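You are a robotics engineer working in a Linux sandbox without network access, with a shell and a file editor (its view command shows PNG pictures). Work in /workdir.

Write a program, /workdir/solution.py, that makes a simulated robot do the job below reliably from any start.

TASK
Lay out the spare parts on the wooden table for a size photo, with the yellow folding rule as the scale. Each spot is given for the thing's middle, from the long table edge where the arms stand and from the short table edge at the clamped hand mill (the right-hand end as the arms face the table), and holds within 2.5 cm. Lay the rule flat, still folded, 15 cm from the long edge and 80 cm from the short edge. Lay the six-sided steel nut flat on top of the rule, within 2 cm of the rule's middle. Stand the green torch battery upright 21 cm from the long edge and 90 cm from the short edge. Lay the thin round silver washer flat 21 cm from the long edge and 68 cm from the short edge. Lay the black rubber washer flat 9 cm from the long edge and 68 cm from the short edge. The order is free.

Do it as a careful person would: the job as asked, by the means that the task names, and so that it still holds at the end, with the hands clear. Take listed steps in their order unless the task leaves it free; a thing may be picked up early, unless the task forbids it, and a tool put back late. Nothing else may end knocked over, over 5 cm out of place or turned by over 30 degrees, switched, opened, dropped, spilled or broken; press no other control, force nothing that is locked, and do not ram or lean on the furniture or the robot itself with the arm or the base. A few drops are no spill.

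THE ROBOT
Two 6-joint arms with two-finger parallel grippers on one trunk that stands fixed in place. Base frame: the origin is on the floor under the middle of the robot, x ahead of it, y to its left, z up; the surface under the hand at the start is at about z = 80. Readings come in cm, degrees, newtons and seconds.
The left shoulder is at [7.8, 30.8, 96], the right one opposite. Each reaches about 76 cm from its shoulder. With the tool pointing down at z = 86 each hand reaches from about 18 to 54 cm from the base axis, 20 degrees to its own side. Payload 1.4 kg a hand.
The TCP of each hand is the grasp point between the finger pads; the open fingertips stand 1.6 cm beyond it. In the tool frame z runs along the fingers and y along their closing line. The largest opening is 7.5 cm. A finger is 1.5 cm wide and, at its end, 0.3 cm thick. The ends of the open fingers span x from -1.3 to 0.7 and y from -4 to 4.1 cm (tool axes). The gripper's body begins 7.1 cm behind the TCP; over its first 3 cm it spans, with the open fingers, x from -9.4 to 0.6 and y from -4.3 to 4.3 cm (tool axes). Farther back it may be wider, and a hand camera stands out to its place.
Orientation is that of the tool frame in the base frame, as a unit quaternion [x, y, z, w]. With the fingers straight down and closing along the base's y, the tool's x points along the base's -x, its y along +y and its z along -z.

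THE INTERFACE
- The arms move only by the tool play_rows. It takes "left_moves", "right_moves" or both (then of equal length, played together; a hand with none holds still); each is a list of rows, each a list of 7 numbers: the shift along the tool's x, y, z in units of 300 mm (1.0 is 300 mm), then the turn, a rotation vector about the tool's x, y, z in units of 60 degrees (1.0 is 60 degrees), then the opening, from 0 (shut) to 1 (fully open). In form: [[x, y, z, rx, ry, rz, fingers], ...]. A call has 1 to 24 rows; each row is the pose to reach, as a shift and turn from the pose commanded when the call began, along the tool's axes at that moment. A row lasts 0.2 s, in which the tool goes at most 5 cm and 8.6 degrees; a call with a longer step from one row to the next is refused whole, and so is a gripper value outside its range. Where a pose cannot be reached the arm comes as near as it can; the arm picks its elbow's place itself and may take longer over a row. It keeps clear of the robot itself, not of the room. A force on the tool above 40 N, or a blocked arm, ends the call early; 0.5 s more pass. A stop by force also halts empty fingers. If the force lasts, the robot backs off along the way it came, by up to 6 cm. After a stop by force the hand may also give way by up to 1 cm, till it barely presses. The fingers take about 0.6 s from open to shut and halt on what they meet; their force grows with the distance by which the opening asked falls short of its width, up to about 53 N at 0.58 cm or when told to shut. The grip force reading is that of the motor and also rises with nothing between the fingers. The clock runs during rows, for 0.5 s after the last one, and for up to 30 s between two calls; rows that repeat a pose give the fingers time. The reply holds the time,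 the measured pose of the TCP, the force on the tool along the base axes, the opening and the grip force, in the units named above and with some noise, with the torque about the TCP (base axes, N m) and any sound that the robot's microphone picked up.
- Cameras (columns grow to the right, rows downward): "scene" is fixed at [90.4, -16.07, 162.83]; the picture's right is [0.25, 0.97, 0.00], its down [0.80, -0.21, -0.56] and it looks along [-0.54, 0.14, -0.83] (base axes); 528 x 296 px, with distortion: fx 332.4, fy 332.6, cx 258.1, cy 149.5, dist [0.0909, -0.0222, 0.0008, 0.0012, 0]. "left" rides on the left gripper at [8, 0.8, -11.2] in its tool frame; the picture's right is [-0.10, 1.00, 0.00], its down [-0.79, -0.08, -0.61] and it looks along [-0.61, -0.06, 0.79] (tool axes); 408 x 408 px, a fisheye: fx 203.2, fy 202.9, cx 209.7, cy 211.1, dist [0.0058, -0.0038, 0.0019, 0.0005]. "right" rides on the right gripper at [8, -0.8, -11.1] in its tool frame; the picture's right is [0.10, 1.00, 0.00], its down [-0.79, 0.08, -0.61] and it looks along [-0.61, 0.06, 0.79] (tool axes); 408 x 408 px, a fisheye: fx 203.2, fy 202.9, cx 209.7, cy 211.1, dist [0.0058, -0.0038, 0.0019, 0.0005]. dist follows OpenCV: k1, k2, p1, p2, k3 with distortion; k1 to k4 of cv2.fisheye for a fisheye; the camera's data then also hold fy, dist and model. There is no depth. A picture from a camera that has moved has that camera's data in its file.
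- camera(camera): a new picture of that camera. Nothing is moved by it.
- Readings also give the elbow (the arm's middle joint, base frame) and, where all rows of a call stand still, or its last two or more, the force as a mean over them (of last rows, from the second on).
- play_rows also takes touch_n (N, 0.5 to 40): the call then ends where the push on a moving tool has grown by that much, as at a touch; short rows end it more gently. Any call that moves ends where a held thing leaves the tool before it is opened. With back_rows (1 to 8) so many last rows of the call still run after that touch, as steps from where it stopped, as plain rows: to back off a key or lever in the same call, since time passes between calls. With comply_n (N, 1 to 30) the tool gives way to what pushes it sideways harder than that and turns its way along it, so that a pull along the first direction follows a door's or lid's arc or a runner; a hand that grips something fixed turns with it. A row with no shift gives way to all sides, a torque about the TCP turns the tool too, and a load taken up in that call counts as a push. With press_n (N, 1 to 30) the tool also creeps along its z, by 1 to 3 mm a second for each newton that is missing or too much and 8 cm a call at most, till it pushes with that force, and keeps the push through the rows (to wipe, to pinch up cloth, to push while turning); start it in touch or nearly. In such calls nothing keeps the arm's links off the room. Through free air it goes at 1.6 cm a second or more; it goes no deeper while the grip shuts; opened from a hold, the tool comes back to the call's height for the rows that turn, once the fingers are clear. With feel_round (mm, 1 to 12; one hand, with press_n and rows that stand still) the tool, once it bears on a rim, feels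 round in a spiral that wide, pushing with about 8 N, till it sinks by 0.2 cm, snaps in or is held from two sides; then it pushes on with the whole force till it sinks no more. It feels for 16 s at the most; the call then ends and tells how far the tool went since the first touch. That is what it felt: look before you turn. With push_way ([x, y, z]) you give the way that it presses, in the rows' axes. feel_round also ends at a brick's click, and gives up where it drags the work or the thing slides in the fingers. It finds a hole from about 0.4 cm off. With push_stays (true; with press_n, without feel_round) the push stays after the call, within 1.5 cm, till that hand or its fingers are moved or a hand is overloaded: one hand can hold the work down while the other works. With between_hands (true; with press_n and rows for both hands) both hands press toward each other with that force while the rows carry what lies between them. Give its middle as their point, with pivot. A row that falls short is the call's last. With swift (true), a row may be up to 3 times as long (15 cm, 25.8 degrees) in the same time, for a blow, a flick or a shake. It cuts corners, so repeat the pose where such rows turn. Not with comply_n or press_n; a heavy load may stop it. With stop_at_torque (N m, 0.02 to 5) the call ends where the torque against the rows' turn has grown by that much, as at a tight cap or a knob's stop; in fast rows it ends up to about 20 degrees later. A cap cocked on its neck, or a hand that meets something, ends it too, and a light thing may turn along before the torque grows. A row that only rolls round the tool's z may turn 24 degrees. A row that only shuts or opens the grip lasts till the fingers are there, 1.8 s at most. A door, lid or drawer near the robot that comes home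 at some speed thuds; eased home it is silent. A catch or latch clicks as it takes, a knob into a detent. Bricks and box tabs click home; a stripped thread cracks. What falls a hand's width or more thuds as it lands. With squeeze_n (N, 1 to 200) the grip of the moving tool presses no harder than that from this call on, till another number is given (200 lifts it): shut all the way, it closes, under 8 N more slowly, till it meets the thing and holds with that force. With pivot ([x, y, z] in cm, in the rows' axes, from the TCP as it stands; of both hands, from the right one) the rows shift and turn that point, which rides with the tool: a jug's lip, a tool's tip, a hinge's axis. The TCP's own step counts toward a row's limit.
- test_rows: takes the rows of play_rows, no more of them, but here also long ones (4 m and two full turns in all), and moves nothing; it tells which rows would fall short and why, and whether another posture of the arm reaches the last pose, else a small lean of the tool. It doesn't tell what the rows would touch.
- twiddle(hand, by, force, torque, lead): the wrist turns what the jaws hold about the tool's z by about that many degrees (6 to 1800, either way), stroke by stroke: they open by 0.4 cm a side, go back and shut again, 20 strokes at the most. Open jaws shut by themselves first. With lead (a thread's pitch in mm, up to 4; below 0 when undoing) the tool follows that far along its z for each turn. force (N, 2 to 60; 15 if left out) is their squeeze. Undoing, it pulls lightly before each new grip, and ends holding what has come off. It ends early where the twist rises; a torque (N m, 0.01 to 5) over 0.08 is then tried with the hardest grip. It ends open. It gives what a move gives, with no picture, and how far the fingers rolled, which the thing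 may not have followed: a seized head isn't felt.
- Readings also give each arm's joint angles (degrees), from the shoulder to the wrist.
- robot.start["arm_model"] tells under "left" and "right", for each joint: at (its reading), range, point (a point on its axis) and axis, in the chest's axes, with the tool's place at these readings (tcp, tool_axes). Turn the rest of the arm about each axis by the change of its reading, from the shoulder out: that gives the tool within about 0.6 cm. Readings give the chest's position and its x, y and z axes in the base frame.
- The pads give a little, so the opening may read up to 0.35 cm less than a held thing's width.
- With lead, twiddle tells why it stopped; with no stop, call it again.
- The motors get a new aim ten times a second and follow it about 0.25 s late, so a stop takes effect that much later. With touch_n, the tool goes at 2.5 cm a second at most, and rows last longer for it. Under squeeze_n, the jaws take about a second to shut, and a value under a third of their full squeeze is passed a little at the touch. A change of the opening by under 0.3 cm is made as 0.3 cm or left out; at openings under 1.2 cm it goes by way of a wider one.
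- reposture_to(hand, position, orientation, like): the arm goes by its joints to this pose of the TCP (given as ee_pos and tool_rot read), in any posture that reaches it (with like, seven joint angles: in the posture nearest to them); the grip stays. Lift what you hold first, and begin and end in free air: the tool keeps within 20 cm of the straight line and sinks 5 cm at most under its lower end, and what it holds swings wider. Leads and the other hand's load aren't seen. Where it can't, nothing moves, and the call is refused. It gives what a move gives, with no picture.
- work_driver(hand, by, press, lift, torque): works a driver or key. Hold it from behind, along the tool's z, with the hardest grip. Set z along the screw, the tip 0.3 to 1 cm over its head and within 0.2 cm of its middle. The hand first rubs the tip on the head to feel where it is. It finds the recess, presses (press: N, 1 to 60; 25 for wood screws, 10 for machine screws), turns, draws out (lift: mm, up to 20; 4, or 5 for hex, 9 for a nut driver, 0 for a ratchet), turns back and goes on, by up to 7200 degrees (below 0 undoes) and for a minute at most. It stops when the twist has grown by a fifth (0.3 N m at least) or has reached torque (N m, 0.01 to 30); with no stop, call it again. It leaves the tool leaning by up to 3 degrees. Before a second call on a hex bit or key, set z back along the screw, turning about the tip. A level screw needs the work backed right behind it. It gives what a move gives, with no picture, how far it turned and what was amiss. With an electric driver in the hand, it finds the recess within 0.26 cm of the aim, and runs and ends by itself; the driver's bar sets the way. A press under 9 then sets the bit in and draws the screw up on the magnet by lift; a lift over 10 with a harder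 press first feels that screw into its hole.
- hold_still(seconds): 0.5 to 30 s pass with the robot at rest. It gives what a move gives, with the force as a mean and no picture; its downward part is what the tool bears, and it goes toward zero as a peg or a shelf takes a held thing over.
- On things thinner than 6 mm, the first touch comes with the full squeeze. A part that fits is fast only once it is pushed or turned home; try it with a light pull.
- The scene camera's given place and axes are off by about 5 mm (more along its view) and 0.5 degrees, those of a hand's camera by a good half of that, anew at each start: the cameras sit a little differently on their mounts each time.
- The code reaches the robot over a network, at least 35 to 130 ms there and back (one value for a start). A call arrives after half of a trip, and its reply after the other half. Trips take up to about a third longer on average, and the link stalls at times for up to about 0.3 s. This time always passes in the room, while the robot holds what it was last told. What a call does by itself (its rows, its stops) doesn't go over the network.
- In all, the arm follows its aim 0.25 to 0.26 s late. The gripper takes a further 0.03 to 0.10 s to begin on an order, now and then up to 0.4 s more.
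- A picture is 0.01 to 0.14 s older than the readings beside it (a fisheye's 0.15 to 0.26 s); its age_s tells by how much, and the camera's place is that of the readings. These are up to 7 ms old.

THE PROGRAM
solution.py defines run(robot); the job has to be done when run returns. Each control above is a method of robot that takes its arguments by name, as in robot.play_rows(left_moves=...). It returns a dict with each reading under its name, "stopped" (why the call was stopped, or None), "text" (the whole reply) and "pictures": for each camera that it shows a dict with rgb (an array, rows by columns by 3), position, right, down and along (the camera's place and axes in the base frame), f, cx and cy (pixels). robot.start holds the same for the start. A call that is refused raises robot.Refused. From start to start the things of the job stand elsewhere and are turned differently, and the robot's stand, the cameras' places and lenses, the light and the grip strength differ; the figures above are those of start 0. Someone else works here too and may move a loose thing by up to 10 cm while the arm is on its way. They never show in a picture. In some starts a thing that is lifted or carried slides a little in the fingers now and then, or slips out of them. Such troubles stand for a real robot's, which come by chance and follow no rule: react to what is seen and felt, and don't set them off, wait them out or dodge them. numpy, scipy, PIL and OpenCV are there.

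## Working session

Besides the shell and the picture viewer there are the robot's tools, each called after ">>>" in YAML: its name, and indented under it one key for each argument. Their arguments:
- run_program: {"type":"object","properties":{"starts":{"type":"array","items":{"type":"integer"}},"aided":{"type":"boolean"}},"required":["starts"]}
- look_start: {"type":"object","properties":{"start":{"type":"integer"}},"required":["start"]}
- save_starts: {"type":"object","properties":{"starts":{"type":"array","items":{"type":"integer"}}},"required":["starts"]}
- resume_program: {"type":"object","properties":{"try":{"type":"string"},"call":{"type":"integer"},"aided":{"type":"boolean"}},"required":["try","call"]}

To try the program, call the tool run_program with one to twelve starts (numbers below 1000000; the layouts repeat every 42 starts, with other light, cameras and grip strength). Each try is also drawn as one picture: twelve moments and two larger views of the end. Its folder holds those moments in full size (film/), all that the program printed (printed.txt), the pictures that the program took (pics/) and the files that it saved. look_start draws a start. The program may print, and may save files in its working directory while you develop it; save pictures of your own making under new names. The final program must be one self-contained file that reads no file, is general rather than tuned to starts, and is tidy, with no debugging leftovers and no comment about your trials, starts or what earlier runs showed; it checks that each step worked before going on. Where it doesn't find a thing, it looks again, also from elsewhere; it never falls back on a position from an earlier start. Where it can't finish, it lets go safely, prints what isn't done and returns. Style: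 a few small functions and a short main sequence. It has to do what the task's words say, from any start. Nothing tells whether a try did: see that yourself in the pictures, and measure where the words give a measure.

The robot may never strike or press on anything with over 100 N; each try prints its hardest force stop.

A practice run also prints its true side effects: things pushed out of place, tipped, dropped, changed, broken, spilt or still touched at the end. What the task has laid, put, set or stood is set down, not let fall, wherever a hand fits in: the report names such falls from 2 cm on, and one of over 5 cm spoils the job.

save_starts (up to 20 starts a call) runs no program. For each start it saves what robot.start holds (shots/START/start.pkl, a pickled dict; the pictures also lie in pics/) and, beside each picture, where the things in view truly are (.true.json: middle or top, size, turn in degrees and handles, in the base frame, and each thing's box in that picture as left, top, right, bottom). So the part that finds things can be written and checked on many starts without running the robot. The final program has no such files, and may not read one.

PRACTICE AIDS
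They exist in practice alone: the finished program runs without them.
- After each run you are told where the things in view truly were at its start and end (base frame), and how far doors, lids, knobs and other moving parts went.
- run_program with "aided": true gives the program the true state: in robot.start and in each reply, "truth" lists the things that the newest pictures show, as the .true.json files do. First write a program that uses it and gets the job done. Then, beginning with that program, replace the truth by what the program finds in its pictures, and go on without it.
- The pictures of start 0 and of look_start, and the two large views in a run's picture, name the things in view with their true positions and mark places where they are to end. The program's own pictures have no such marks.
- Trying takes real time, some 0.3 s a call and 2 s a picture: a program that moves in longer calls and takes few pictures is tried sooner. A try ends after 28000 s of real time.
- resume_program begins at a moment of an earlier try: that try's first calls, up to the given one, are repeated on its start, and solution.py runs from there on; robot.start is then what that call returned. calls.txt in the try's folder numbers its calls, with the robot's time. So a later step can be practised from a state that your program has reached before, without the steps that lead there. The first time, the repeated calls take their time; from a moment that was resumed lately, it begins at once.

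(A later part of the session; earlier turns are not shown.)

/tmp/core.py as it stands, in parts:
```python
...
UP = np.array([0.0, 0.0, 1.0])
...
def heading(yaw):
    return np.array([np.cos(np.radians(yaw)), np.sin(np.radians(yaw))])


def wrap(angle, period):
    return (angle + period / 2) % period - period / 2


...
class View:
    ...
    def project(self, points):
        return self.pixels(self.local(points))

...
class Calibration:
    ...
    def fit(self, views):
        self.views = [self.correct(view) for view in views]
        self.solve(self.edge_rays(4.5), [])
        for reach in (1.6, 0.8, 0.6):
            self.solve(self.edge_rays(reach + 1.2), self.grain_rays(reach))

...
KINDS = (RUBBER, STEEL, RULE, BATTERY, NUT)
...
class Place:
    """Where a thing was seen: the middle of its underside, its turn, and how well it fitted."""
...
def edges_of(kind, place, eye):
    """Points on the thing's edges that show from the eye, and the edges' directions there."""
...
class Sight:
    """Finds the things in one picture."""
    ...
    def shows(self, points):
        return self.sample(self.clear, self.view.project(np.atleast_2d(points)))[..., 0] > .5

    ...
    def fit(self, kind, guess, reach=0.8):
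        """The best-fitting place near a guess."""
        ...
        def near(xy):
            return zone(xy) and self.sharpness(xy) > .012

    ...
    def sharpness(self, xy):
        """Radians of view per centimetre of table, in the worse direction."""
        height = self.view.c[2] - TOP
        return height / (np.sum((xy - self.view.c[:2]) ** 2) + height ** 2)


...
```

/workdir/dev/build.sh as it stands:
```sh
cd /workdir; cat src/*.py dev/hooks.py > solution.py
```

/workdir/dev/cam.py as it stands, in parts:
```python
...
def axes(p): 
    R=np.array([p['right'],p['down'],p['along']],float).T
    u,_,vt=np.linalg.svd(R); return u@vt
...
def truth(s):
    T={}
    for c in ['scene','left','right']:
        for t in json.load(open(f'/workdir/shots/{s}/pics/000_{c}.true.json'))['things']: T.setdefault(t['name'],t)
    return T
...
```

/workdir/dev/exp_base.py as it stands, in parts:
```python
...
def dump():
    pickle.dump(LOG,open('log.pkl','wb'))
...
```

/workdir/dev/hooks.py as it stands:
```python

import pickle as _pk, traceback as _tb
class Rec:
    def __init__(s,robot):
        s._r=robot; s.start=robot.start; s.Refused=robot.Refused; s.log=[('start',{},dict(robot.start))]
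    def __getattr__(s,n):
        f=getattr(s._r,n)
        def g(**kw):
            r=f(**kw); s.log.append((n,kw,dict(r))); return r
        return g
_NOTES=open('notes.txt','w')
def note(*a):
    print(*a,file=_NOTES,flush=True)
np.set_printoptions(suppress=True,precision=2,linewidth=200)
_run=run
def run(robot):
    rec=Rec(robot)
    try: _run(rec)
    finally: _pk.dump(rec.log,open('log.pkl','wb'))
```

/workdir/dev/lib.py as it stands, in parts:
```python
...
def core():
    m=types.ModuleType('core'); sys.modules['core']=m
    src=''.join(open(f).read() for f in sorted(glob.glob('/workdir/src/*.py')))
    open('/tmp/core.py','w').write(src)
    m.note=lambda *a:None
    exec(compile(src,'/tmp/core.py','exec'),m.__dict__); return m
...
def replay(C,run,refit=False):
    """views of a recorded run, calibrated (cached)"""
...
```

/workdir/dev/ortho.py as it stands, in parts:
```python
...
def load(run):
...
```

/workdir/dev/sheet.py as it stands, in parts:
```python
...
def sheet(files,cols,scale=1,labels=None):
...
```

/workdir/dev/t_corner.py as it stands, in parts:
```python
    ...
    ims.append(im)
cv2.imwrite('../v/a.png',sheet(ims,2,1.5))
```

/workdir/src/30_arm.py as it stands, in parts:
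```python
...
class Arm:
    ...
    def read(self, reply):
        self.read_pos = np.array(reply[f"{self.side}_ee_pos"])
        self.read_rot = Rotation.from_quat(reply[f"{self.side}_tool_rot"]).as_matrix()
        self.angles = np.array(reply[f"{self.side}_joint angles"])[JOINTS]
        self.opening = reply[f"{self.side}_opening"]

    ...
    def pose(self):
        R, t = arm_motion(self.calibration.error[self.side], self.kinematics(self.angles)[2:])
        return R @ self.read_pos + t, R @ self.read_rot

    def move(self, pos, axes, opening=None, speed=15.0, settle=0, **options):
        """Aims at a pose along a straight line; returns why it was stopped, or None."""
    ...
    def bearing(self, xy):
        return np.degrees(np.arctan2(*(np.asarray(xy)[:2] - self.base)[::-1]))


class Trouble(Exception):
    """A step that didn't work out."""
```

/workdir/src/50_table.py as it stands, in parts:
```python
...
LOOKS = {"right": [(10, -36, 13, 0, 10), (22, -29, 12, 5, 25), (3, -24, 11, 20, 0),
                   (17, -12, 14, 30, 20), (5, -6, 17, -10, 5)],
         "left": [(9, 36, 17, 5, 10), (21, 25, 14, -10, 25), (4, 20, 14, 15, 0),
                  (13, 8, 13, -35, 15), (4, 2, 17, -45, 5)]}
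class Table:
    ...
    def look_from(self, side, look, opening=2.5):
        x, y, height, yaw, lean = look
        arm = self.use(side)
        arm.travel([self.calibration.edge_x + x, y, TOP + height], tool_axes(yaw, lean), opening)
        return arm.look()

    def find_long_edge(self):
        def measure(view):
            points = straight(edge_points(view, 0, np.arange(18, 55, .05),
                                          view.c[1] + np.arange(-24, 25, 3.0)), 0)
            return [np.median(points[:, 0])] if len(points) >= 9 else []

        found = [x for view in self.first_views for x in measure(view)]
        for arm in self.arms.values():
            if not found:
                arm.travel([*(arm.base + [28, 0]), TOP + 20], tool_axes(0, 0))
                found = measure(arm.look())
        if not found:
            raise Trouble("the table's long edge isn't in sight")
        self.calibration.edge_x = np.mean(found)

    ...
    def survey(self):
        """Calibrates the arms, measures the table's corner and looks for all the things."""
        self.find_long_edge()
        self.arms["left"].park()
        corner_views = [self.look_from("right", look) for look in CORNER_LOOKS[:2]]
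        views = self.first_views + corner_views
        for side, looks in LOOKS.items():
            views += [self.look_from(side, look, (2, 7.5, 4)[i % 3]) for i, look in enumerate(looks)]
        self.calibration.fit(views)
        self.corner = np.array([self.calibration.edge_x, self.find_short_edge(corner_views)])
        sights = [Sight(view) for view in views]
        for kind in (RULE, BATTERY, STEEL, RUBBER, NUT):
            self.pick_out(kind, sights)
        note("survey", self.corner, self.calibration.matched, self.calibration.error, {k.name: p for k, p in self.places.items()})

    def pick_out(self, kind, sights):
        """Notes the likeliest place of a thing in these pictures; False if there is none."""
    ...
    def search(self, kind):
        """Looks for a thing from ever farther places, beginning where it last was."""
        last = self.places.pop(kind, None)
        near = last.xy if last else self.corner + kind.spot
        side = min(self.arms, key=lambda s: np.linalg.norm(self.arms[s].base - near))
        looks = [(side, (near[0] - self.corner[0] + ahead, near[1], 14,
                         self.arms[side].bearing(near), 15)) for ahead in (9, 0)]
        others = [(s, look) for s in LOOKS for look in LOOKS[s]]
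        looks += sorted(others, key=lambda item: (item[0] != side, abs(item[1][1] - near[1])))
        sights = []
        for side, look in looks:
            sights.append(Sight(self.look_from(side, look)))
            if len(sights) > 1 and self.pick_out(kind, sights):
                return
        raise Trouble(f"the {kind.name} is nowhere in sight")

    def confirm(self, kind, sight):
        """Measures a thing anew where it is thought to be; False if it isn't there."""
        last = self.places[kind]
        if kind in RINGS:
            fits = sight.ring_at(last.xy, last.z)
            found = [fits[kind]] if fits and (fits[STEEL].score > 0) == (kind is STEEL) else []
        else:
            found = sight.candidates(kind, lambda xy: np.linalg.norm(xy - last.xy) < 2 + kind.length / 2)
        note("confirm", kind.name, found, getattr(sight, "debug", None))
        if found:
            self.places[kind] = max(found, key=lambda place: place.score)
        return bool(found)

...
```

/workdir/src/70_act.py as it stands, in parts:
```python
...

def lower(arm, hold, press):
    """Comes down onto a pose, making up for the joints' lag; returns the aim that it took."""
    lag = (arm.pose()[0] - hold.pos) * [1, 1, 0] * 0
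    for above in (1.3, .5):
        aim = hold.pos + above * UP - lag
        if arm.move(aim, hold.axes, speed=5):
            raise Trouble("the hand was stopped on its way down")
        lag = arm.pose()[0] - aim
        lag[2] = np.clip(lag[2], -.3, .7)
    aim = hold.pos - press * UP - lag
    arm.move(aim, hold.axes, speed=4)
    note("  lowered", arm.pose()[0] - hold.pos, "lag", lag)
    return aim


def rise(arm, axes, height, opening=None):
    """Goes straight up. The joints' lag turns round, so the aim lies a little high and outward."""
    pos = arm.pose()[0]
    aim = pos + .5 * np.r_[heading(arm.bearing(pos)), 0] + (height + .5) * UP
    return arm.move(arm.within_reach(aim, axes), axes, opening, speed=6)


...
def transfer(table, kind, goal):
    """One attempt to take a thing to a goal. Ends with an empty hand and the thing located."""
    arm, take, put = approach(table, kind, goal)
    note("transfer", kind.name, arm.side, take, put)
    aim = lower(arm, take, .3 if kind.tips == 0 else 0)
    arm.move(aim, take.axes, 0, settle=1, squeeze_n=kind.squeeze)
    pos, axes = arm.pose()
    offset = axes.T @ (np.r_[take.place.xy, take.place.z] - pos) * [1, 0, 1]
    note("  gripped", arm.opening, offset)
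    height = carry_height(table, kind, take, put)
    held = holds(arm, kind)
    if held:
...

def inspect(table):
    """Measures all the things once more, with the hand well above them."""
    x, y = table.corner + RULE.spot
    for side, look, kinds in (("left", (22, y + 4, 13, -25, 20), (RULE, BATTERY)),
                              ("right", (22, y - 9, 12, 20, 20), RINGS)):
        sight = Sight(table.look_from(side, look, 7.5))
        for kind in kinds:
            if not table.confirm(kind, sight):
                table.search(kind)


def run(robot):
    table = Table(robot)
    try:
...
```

>>> run_program:
  starts: [0]
  aided: true

```text
start 0: the program ran to its end; ended at 183 s after 123 calls; force stops 0; side effects: none; picture: runs/007_start0/film.png
truly, at the start (base frame, cm): folding rule middle [45.0, 13.0, 80.1], turned 150.0 degrees; work table middle [72.5, -3.0, 40.0], turned 90.0 degrees; large nut middle [63.4, -25.5, 80.4], turned -153.0 degrees; torch battery middle [50.8, 23.6, 83.0], turned 37.0 degrees; steel washer middle [34.8, -32.8, 80.1], turned -127.0 degrees; tap washer middle [35.6, -20.8, 80.2], turned 118.0 degrees; striped table cloth middle [50.9, 64.8, 80.1], its own corners [[66.3, 56.7, 80.1], [66.1, 57.5, 80.3], [36.3, 57.2, 80.2], [36.2, 57.4, 80.1]], 54% lying open; last rule leg middle [45.0, 13.0, 81.5], turned to 0.0 degrees (shut 0.0, open 180.0); fourth rule leg middle [45.0, 13.0, 81.2], turned to 0.0 degrees (shut 0.0, open 180.0); third rule leg middle [45.0, 13.0, 80.8], turned to -0.0 degrees (shut 0.0, open 180.0); second rule leg middle [45.0, 13.0, 80.5], turned to -0.0 degrees (shut 0.0, open 180.0); yellow dishcloth middle [63.3, 33.9, 81.9], its own corners [[59.0, 23.9, 80.1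], [66.6, 33.8, 80.1], [62.3, 43.8, 80.1], [68.2, 32.0, 83.5]], 37% lying open
truly, at the end (base frame, cm): folding rule middle [45.5, -3.0, 80.1], turned -180.0 degrees; work table middle [72.5, -3.0, 40.0], turned 90.0 degrees; large nut middle [45.0, -2.9, 82.1], turned -149.0 degrees; torch battery middle [50.9, 7.3, 83.0], turned 18.0 degrees; steel washer middle [51.3, -14.9, 80.1], turned -177.0 degrees; tap washer middle [39.3, -14.8, 80.2], turned 126.0 degrees; last rule leg middle [45.5, -3.0, 81.5], turned to 0.0 degrees (shut 0.0, open 180.0); fourth rule leg middle [45.5, -3.0, 81.2], turned to 0.0 degrees (shut 0.0, open 180.0); yellow dishcloth middle [63.3, 33.9, 81.9], its own corners [[59.0, 23.9, 80.1], [66.6, 33.8, 80.1], [62.3, 43.8, 80.1], [68.2, 32.0, 83.5]], 37% lying open; third rule leg middle [45.5, -3.0, 80.8], turned to 0.0 degrees (shut 0.0, open 180.0); second rule leg middle [45.5, -3.0, 80.5], turned to 0.0 degrees (shut 0.0, open 180.0); water jug middle [45.7, -70.9, 88.5], turned -70.0 degrees; half lime middle [67.0, -33.0, 80.9], turned 90.0 degrees; striped table cloth middle [50.9, 64.8, 80.1], its own corners [[66.3, 56.7, 80.1], [66.1, 57.5, 80.3], [36.3, 57.2, 80.2], [36.2, 57.4, 80.1]], 54% lying open; half lime middle [67.0, -38.0, 80.9], turned 90.0 degrees; spoon middle [65.0, -50.0, 80.3], turned -170.0 degrees
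truly, parts that move: last rule leg turns from 0 (shut) to 180 (open) degrees: 0 at the start, 0 to 0 on the way, 0 at the end; fourth rule leg turns from 0 (shut) to 180 (open) degrees: 0 at the start, 0 to 0 on the way, 0 at the end; third rule leg turns from 0 (shut) to 180 (open) degrees: -0 at the start, -0 to -0 on the way, 0 at the end; second rule leg turns from 0 (shut) to 180 (open) degrees: -0 at the start, -0 to -0 on the way, 0 at the end
All five things are in place.
```

```bash
cd /workdir; cat runs/007_start0/notes.txt | grep -v "^ *\[" | cut -c1-420
```

```text
survey [ 30.05 -83.14] {'left': 96, 'right': 342} {'left': array([ 0.54,  0.5 , -0.02,  0.03,  1.83, -0.32, -0.09, -0.21,  0.6 , -0.1 ,  0.06, -0.25, -0.35,  0.27,  0.5 ]), 'right': array([-0.48,  0.07, -0.18, -3.59, -0.37, -1.73, -1.73, -0.11,  0.3 ,  0.  ,  0.05, -0.08,  0.01,  0.2 ,  0.29])} {'folding rule': Place(xy=array([44.72, 12.92]), yaw=np.float64(149.88175966960466), z=80.0, score=1), 'battery': Place(xy=a
confirm rubber washer [Place(xy=array([ 35.35, -21.25]), yaw=0.0, z=80.0, score=np.float64(1.0))] (np.float64(0.7958728360814173), np.float64(0.49840519291350294), np.float64(0.646184980427044), np.float32(1.0), np.float32(0.0), np.float32(5.442877))
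transfer rubber washer right Hold(pos=array([ 35.23, -21.29,  81.6 ]), axes=array([[-0.96, -0.28,  0.  ],
  lowered [ 0.01 -0.06  0.1 ] lag [0.25 0.05 0.4 ]
  gripped 1.67 [-0.06  0.    1.72]
  carried True 1.4 1.67 [ 0.03 -0.1   0.18]
  lowered [0.01 0.01 0.02] lag [ 0.27 -0.04  0.53]
confirm rubber washer [Place(xy=array([ 39.05, -15.11]), yaw=0.0, z=80.0, score=np.float64(1.0))] (np.float64(0.8156677261478898), np.float64(0.4897314741237742), np.float64(0.6756737630117111), np.float32(1.0), np.float32(0.0), np.float32(5.734475))
confirm silver washer [Place(xy=array([ 34.51, -33.3 ]), yaw=0.0, z=80.0, score=np.float64(1.0))] (np.float64(0.4684132216300787), np.float64(0.7452150650988146), np.float64(0.45488294904199683), np.float32(1.0), np.float32(0.0), np.float32(-3.7386534))
transfer silver washer right Hold(pos=array([ 34.38, -33.28,  81.6 ]), axes=array([[-0.99,  0.11,  0.  ],
  lowered [ 0.01 -0.02  0.08] lag [ 0.19 -0.09  0.4 ]
  gripped 2.24 [-0.06 -0.    1.67]
  carried True 1.4 2.24 [ 0.06 -0.19  0.43]
  lowered [0.09 0.04 0.13] lag [ 0.3  -0.14  0.7 ]
confirm silver washer [Place(xy=array([ 51.35, -15.31]), yaw=0.0, z=80.0, score=np.float64(1.0))] (np.float64(0.46666071641487583), np.float64(0.7795225464109848), np.float64(0.44406043023349573), np.float32(1.0), np.float32(0.0), np.float32(-4.8351502))
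confirm folding rule [Place(xy=array([44.64, 12.86]), yaw=np.float64(150.06519875198623), z=80.0, score=1)] None
transfer folding rule left Hold(pos=array([44.24, 13.09, 81.79]), axes=array([[-0.85,  0.5 ,  0.18],
  lowered [-0.03 -0.01  0.13] lag [ 0.23 -0.06  0.64]
  gripped 1.56 [-0.    0.    1.98]
  carried True 1.4 1.56 [-0.09 -0.05  0.27]
  lowered [ 0.08 -0.08  0.08] lag [-0.02 -0.2   0.55]
confirm folding rule [Place(xy=array([45.07, -3.3 ]), yaw=np.float64(179.74175358198062), z=80.0, score=1)] None
confirm battery [Place(xy=array([50.86, 23.54]), yaw=0.0, z=80.0, score=np.float64(0.8318880506178894))] None
transfer battery left Hold(pos=array([50.47, 23.6 , 83.88]), axes=array([[-0.97,  0.15,  0.17],
  lowered [0.06 0.03 0.04] lag [0.13 0.01 0.7 ]
  gripped 3.19 [ 0.05 -0.    3.61]
  carried True 1.4 3.19 [-0.05  0.22 -0.05]
  lowered [0.04 0.05 0.04] lag [0.06 0.1  0.2 ]
confirm battery [Place(xy=array([51.06,  6.74]), yaw=0.0, z=80.0, score=1)] None
confirm steel nut [Place(xy=array([ 63.89, -25.82]), yaw=np.float64(0.0), z=80.0, score=np.float64(1.0))] (np.float64(0.5853357528161592), np.float64(0.5527454675091357), np.float64(0.8213378745365315), np.float32(1.0), np.float32(0.010416667), np.float32(-3.4281309))
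transfer steel nut right Hold(pos=array([ 63.19, -25.82,  81.85]), axes=array([[-0.88,  0.  ,  0.47],
  lowered [0.07 0.05 0.35] lag [ 0.16 -0.15  0.7 ]
  gripped 1.82 [0.42 0.   2.05]
  carried True 3.0500000000000056 1.82 [ 0.06  0.05 -0.36]
  lowered [0.11 0.1  0.61] lag [-0.08 -0.01 -0.12]
confirm steel nut [Place(xy=array([45.1 , -3.23]), yaw=np.float64(2.5), z=81.65, score=np.float64(1.0))] (np.float64(0.8994240944825902), np.float64(0.7046127961296742), np.float64(0.8358809459257298), np.float32(1.0), np.float32(0.0), np.float32(-4.837284))
confirm folding rule [Place(xy=array([45.64, -3.5 ]), yaw=np.float64(180.0857133951245), z=80.0, score=1)] None
confirm battery [Place(xy=array([51.13,  7.04]), yaw=0.0, z=80.0, score=np.float64(0.5537246783893465))] None
confirm rubber washer [] None
confirm silver washer [Place(xy=array([ 51.42, -15.15]), yaw=0.0, z=80.0, score=np.float64(1.0))] (np.float64(0.4944845585681924), np.float64(0.7563713769480831), np.float64(0.48096502978655853), np.float32(1.0), np.float32(0.0), np.float32(-7.1439915))
confirm steel nut [Place(xy=array([45.06, -3.06]), yaw=np.float64(5.0), z=81.65, score=np.float64(1.0))] (np.float64(0.9736264846344392), np.float64(0.7115041657762472), np.float64(0.840795788471716), np.float32(1.0), np.float32(0.0), np.float32(-5.034999))
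```

View /workdir/runs/007_start0/film.png

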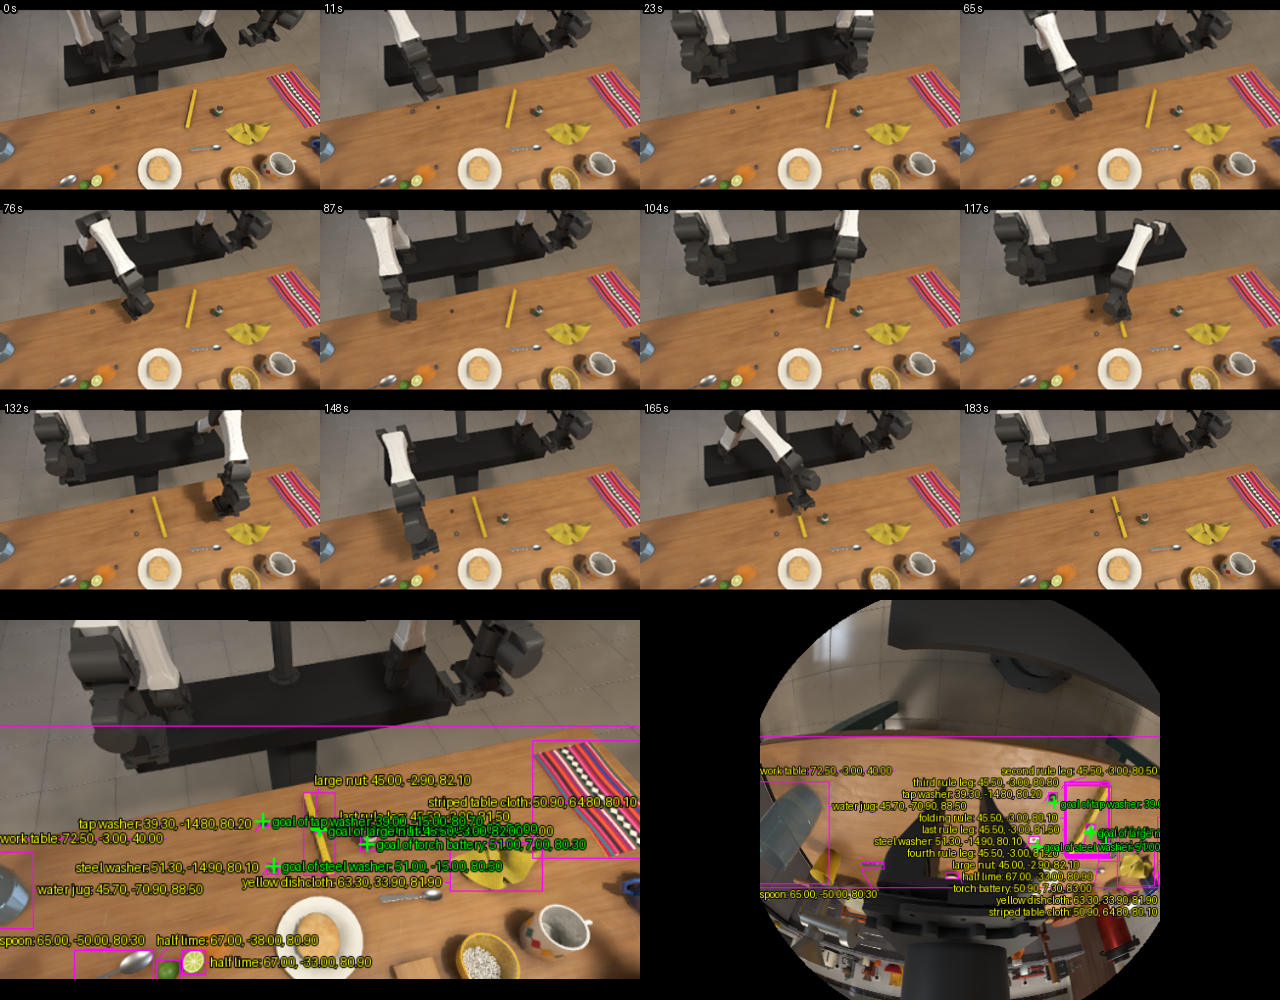

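```bash
cd /workdir/dev; cat > t_over.py <<'E'
from lib import *; from sheet import *
C=core(); run=sys.argv[1]
cal,V,log=replay(C,run)
NAMES={C.STEEL:'steel washer',C.RUBBER:'tap washer',C.NUT:'large nut',C.RULE:'folding rule',C.BATTERY:'torch battery'}
want=[k for k in NAMES if k.name.split()[-1] in sys.argv[2] or k.name.split()[0] in sys.argv[2]]
ims=[];lab=[]
for v in V:
  for k in want:
    T=v.truth.get(NAMES[k])
    if not T: continue
    c=np.array(T['centre']); d=np.linalg.norm(c-v.c)
    s=C.Sight(v)
    if d>float(sys.argv[3]) or not s.shows(c).all(): continue
    z=80 if c[2]<81.5 or k is not C.NUT else 81.65
    f=s.fit(k,C.Place(c[:2],T['yaw'] if k is C.RULE else 0,z),1.0)
    Z=6 if k in C.RINGS else 3; H=int(135/Z)
    u=v.project(np.r_[f.xy,c[2]]); M=np.array([[1/Z,0,u[0]-H],[0,1/Z,u[1]-H]])
    im=cv2.warpAffine(v.rgb[...,::-1].copy(),M,(2*H*Z,)*2,flags=cv2.INTER_CUBIC|cv2.WARP_INVERSE_MAP)
    for p in v.project(C.edges_of(k,f,v.c)[0]): cv2.circle(im,tuple(((p-u+H)*Z).round().astype(int).tolist()),1,(0,0,255),-1)
    ims.append(im); lab.append(f"{v.call} y{f.yaw:.0f} t{C.wrap(T['yaw'],60):.0f} s{f.score:.2f}")
    print(v.call,k.name,T.get('size'),round(d),f.xy-c[:2],round(f.score,2))
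cv2.imwrite('../v/a.png',sheet(ims,6,1,lab))
E
python t_over.py 007_start0 nut,battery 24
```

```text
20 battery [3.3, 3.1, 6.1] 22 [ 0.33 -0.2 ] 0.47
65 battery [3.3, 3.1, 6.1] 20 [0.63 0.17] 0.6
81 battery [3.3, 3.1, 6.1] 20 [ 0.06 -0.07] 0.43
94 battery [3.3, 3.1, 6.1] 20 [ 0.2 -0.5] 0.51
98 steel nut [2.0, 1.7, 0.8] 18 [ 0.5  -0.33] 0.82
111 steel nut [2.0, 1.7, 0.8] 16 [ 0.1  -0.33] 0.84
115 steel nut [2.0, 1.7, 0.8] 22 [-0.17 -0.37] 0.88
115 battery [3.3, 3.1, 6.1] 20 [ 0.23 -0.24] 0.38
118 steel nut [2.0, 1.7, 0.8] 23 [ 0.06 -0.17] 0.84
```

View /workdir/v/a.png

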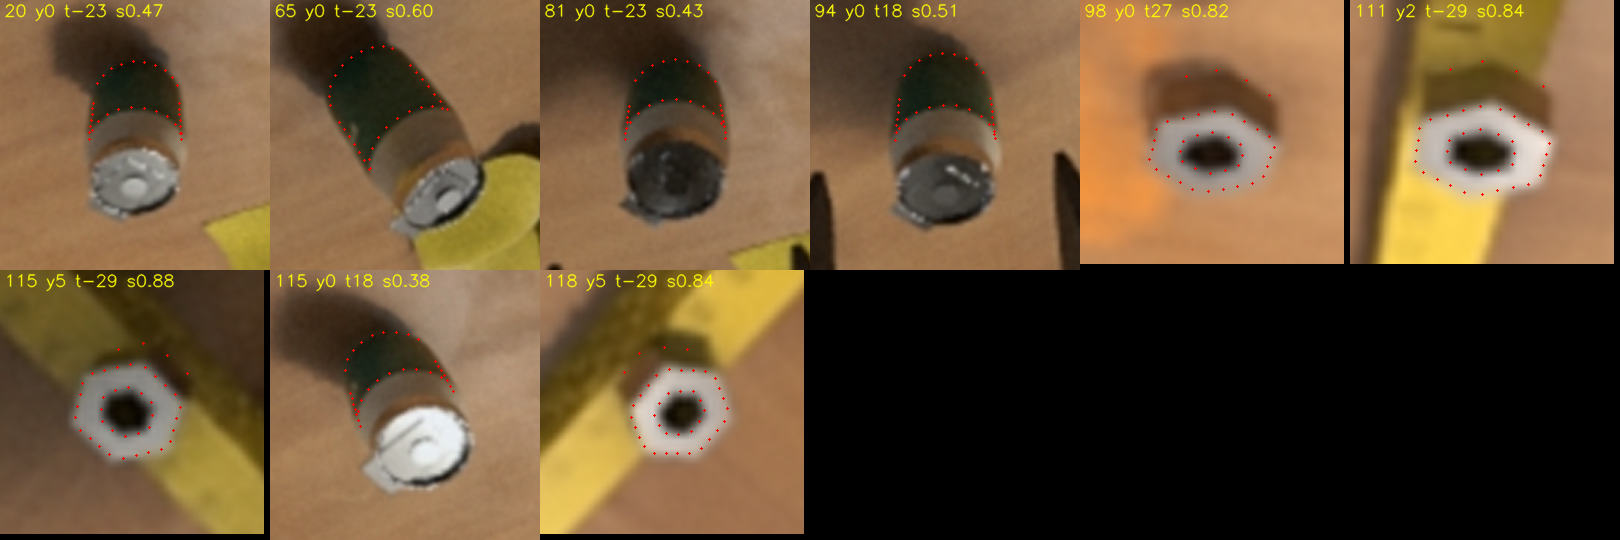

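```bash
cd /workdir/dev; cat exp4.py | tail -32; cat > t_nut.py <<'E'
from lib import *; import dataclasses
C=core()
for run in ['005_start8','007_start0']:
    log=pickle.load(open(f'/workdir/runs/{run}/log.pkl','rb'))
    for i,(n,kw,r) in enumerate(log):
        for t in r.get('truth',[]) if n=='camera' else []:
            if t['name']=='large nut': print(run,i,t['centre'],t['yaw'])
        if n=='play_rows' and 'squeeze_n' in kw:
            R=C.Rotation.from_quat(r['right_tool_rot']).as_matrix(); print(run,i,'grip',r['right_opening'],r['right_ee_pos'],np.degrees(np.arctan2(-R[0,1],R[1,1])).round())
E
python t_nut.py | awk '{k=$1$3$4$5$6; if(k!=p)print; p=k}'; python - <<'E'
import json,glob
d=json.load(open(glob.glob('/workdir/shots/0/pics/*scene.true.json')[0]))
for t in (d if isinstance(d,list) else d['things']):
    if 'nut' in t['name']: print(t)
E
```

```text
            while not a.reaches(p,R): p[0]-=1
            a.move(p,R,opening=[1.5,7.5,3][k%3],speed=22,settle=1); views.append(a.look())
        a.move([27,-32 if side=='right' else 36,100],tool_axes(0,0),speed=22)
    cal.fit(views); note(cal.error,cal.edge_x,cal.matched)

    off=np.array([cal.edge_x-(T(robot.start)['work table']['centre'][0]-42.5),0])
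    a=arms['right']; l=arms['left']
    def where(n):
        a.look(); t=T(robot.log[-1][2]).get(n); return t
    def tipz(a):
        p,R=a.pose(); return [round(float((p+R@[x,0,1.6])[2]-80),2) for x in (.62,-.88)]
    def st(tag):
        r=[x for x in robot.log if x[0]=='play_rows'][-1][2]; p,R=a.pose()
        note(tag,p,'tips',tipz(a),'roll',round(float(np.degrees(R[2,1])),2),'F',r['right_wrist_force'],'op',r['right_opening'],r['right_finger_force'],r['stopped'])
    # side view
    a.move([38,-8,90],tool_axes(0,0),opening=3); l.move([37,8,92],tool_axes(-80,25),opening=7.5,settle=1); l.look()
    l.move([27,36,100],tool_axes(0,0),speed=22)
    for name,w,lean,depth,sq in [('steel washer',2.4,0,1.2,200),('steel washer',2.4,0,1.2,15),('steel washer',2.4,15,1.2,15),('steel washer',2.4,25,1.2,15),('tap washer',1.8,0,.8,10),('large nut',1.9,15,.6,20)]:
        t=where(name); c=np.array(t['centre'][:2])+off; R=tool_axes(a.bearing(c),lean)
        tip=np.array([.2 if lean else -.1,0,1.6]); low=np.array([.62,0,1.6])
        p=np.r_[c-(R@tip)[:2],80-(R@low)[2]]
        a.move(p+[0,0,6],R,opening=w+1.4); a.move(p+[0,0,2],R,settle=1); st('hover'); a.look()
        e=p-a.pose()[0]; e[2]=0
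        for dz in [0.3,-.2,-.6,-depth]:
            a.move(p+e+[0,0,dz],R,speed=4); st(f'down {dz}')
        a.look()
        a.move(p+e+[0,0,-depth],R,opening=0,squeeze_n=sq,settle=2); st('shut'); note(where(name))
        a.move(p+e+[0,0,2],R,speed=5,settle=1); st('lift'); note(where(name))
        a.move(p+e+[0,0,-.6],R,speed=4); st('set')
        a.move(p+e+[0,0,-.6],R,opening=w+1.2,settle=1); st('open')
        a.move(p+e+[0,0,8],R); note(where(name)); note()
def T(r): return {t['name']:t for t in r['truth']}
005_start8 2 [46.0, -19.6, 80.4] 177.0
005_start8 36 grip 2.13 [41.27, -34.93, 81.55] -5.0
005_start8 37 [46.0, -19.6, 80.4] 177.0
005_start8 53 grip 2.2 [41.37, -35.42, 81.52] -5.0
005_start8 54 [46.0, -19.6, 80.4] 177.0
005_start8 70 grip 2.2 [41.41, -35.79, 82.17] -6.0
005_start8 71 [46.0, -19.6, 80.4] 177.0
005_start8 87 grip 2.2 [41.43, -36.22, 82.55] -7.0
005_start8 88 [46.0, -19.6, 80.4] 177.0
005_start8 104 grip 1.65 [37.69, -20.63, 81.54] 18.0
005_start8 105 [46.0, -19.6, 80.4] 177.0
005_start8 121 grip 1.78 [46.17, -19.73, 82.19] 17.0
005_start8 122 [46.2, -20.0, 80.4] 178.0
005_start8 124 [45.3, -20.3, 81.3] 178.0
005_start8 128 [46.1, -20.1, 80.4] 178.0
007_start0 3 [63.4, -25.5, 80.4] -153.0
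007_start0 34 grip 1.67 [35.38, -21.35, 81.7] 15.0
007_start0 43 [63.4, -25.5, 80.4] -153.0
007_start0 51 grip 2.24 [34.61, -32.63, 81.66] -8.0
007_start0 60 [63.4, -25.5, 80.4] -153.0
007_start0 69 grip 3.88 [28.34, -33.41, 99.77] -1.0
007_start0 78 [63.4, -25.5, 80.4] -153.0
007_start0 85 grip 3.88 [28.28, -33.42, 99.77] -1.0
007_start0 94 [63.4, -25.5, 80.4] -153.0
007_start0 102 grip 1.82 [63.45, -25.34, 81.24] -1.0
007_start0 111 [45.0, -2.9, 82.1] -149.0
{'name': 'large nut', 'centre': [63.4, -25.5, 80.4], 'size': [2.0, 1.7, 0.8], 'yaw': -153.0, 'tilt': 0, 'foot_top_z': [80.0, 80.8], 'box': [188, 255, 195, 264]}
```

```bash
cd /workdir; python - <<'E'
p='src/70_act.py'; s=open(p).read()
old=s[s.index('def lower'):s.index('def rise')]
new='''def lower(arm, hold, press):
    """Comes down onto a pose, making up for the joints' lag; returns the aim that it took."""
    lag = np.array([0, 0, .3])
    for step, above in enumerate((1.3, .5, -press, -press)):
        aim = hold.pos + above * UP - lag
        if arm.move(aim, hold.axes, speed=5):
            break
        pos = arm.pose()[0]
        lag = np.clip(pos - aim, [-1, -1, .3], [1, 1, .9])
        note("  lower", above, pos - hold.pos, "lag", pos - aim)
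        if step >= 2 and pos[2] < hold.pos[2] + .15:
            break
    return aim


'''
s=s.replace(old,new)
old=s[s.index('def inspect'):s.index('def run')]
new='''def inspect(table):
    """Measures all the things once more, with the hand well above them."""
    unseen = list(KINDS)
    while unseen:
        kind = unseen.pop(0)
        sight = table.look_at(table.places[kind].xy, 5)
        if not table.confirm(kind, sight):
            table.search(kind)
        unseen = [other for other in unseen if sight.sharpness(table.places[other].xy) < .03
                  or not table.confirm(other, sight)]


'''
s=s.replace(old,new)
s=s.replace('note("transfer", kind.name, arm.side, take, put)','note("TRANSFER", len(table.arms["left"].robot.log), kind.name, arm.side, "take", take.pos, round(take.yaw), "lean", round(np.degrees(np.arccos(-take.axes[2, 2]))), round(take.room, 1), "put", put.pos, round(put.yaw), round(put.room, 1))')
open(p,'w').write(s)
p='src/50_table.py'; s=open(p).read()
old=s[s.index('    def find_long_edge'):s.index('    def find_long_edge')+len('    def find_long_edge')]
s=s.replace(old,'''    def look_at(self, xy, ahead):
        """A picture of a place, with the nearer hand above it and that far beyond it."""
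        arm = min(self.arms.values(), key=lambda arm: np.linalg.norm(arm.base - xy))
        x, y = xy + ahead * heading(arm.bearing(xy))
        lean = np.clip(2 * (np.linalg.norm([x, y] - arm.base) - 38), 10, 35)
        return Sight(self.look_from(arm.side, (x - self.corner[0], y, 12, arm.bearing(xy), lean), 7.5))

'''+old)
old=s[s.index('        side = min(self.arms, key=lambda s'):s.index('        raise Trouble(f"the {kind.name} is nowhere')]
new='''        note("SEARCH", kind.name, near)
        sights = [self.look_at(near, ahead) for ahead in (10, 0)]
        looks = sorted(((side, look) for side in LOOKS for look in LOOKS[side]),
                       key=lambda item: -abs(item[1][1] - near[1]))
        while not self.pick_out(kind, sights):
            if not looks:
                raise Trouble(f"the {kind.name} is nowhere in sight")
            sights.append(Sight(self.look_from(*looks.pop())))
        note("  found", self.places[kind].xy, len(sights))
'''
s=s.replace(old+'        raise Trouble(f"the {kind.name} is nowhere in sight")\n',new)
s=s.replace('note("confirm", kind.name, found, getattr(sight, "debug", None))','note("confirm", len(self.arms["left"].robot.log) - 1, kind.name, [(p.xy, round(float(p.yaw)), round(float(p.score), 2)) for p in found], np.array(getattr(sight, "debug", [])))')
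s=s.replace('note("survey", self.corner, self.calibration.matched, self.calibration.error, {k.name: p for k, p in self.places.items()})','note("survey", self.corner, self.calibration.matched, *[(k.name, p.xy) for k, p in self.places.items()]); __import__("pickle").dump((self.calibration.error, self.calibration.edge_x), open("cal.pkl", "wb"))')
open(p,'w').write(s)
E
sh dev/build.sh; cat > dev/report.py <<'E'
"""per run: final errors against the goals, and when things moved without being held"""
import sys,glob,pickle,numpy as np
np.set_printoptions(suppress=True,precision=1,linewidth=200)
N={'folding rule':(15,80),'torch battery':(21,90),'steel washer':(21,68),'tap washer':(9,68),'large nut':None}
for d in sorted(sum([glob.glob(f'/workdir/runs/{a}*') for a in sys.argv[1:]],[])):
    log=pickle.load(open(d+'/log.pkl','rb')); print('==',d.split('/')[-1],len(log))
    last={}
    for i,(n,kw,r) in enumerate(log):
        if r.get('stopped'): print('  call',i,'stopped:',r['stopped'])
        if n=='play_rows':
            for l in r['text'].split('\n'):
                if 'sound' in l.lower() or 'heard' in l.lower(): print('  call',i,l[:150])
        if n in('camera','start'):
            for t in r.get('truth',[]):
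                if t['name'] in N:
                    c=np.array(t['centre'])
                    if t['name'] in last and (np.linalg.norm(c-last[t['name']][1])>.3): print('  ',t['name'],last[t['name']][0],'->',i,last[t['name']][1],'->',c,'tilt',t.get('tilt'))
                    last[t['name']]=(i,c)
E
sed -n '/def search/,/def confirm/p' src/50_table.py
```

```text
    def search(self, kind):
        """Looks for a thing from ever farther places, beginning where it last was."""
        last = self.places.pop(kind, None)
        near = last.xy if last else self.corner + kind.spot
        note("SEARCH", kind.name, near)
        sights = [self.look_at(near, ahead) for ahead in (10, 0)]
        looks = sorted(((side, look) for side in LOOKS for look in LOOKS[side]),
                       key=lambda item: -abs(item[1][1] - near[1]))
        while not self.pick_out(kind, sights):
            if not looks:
                raise Trouble(f"the {kind.name} is nowhere in sight")
            sights.append(Sight(self.look_from(*looks.pop())))
        note("  found", self.places[kind].xy, len(sights))

    def confirm(self, kind, sight):
```

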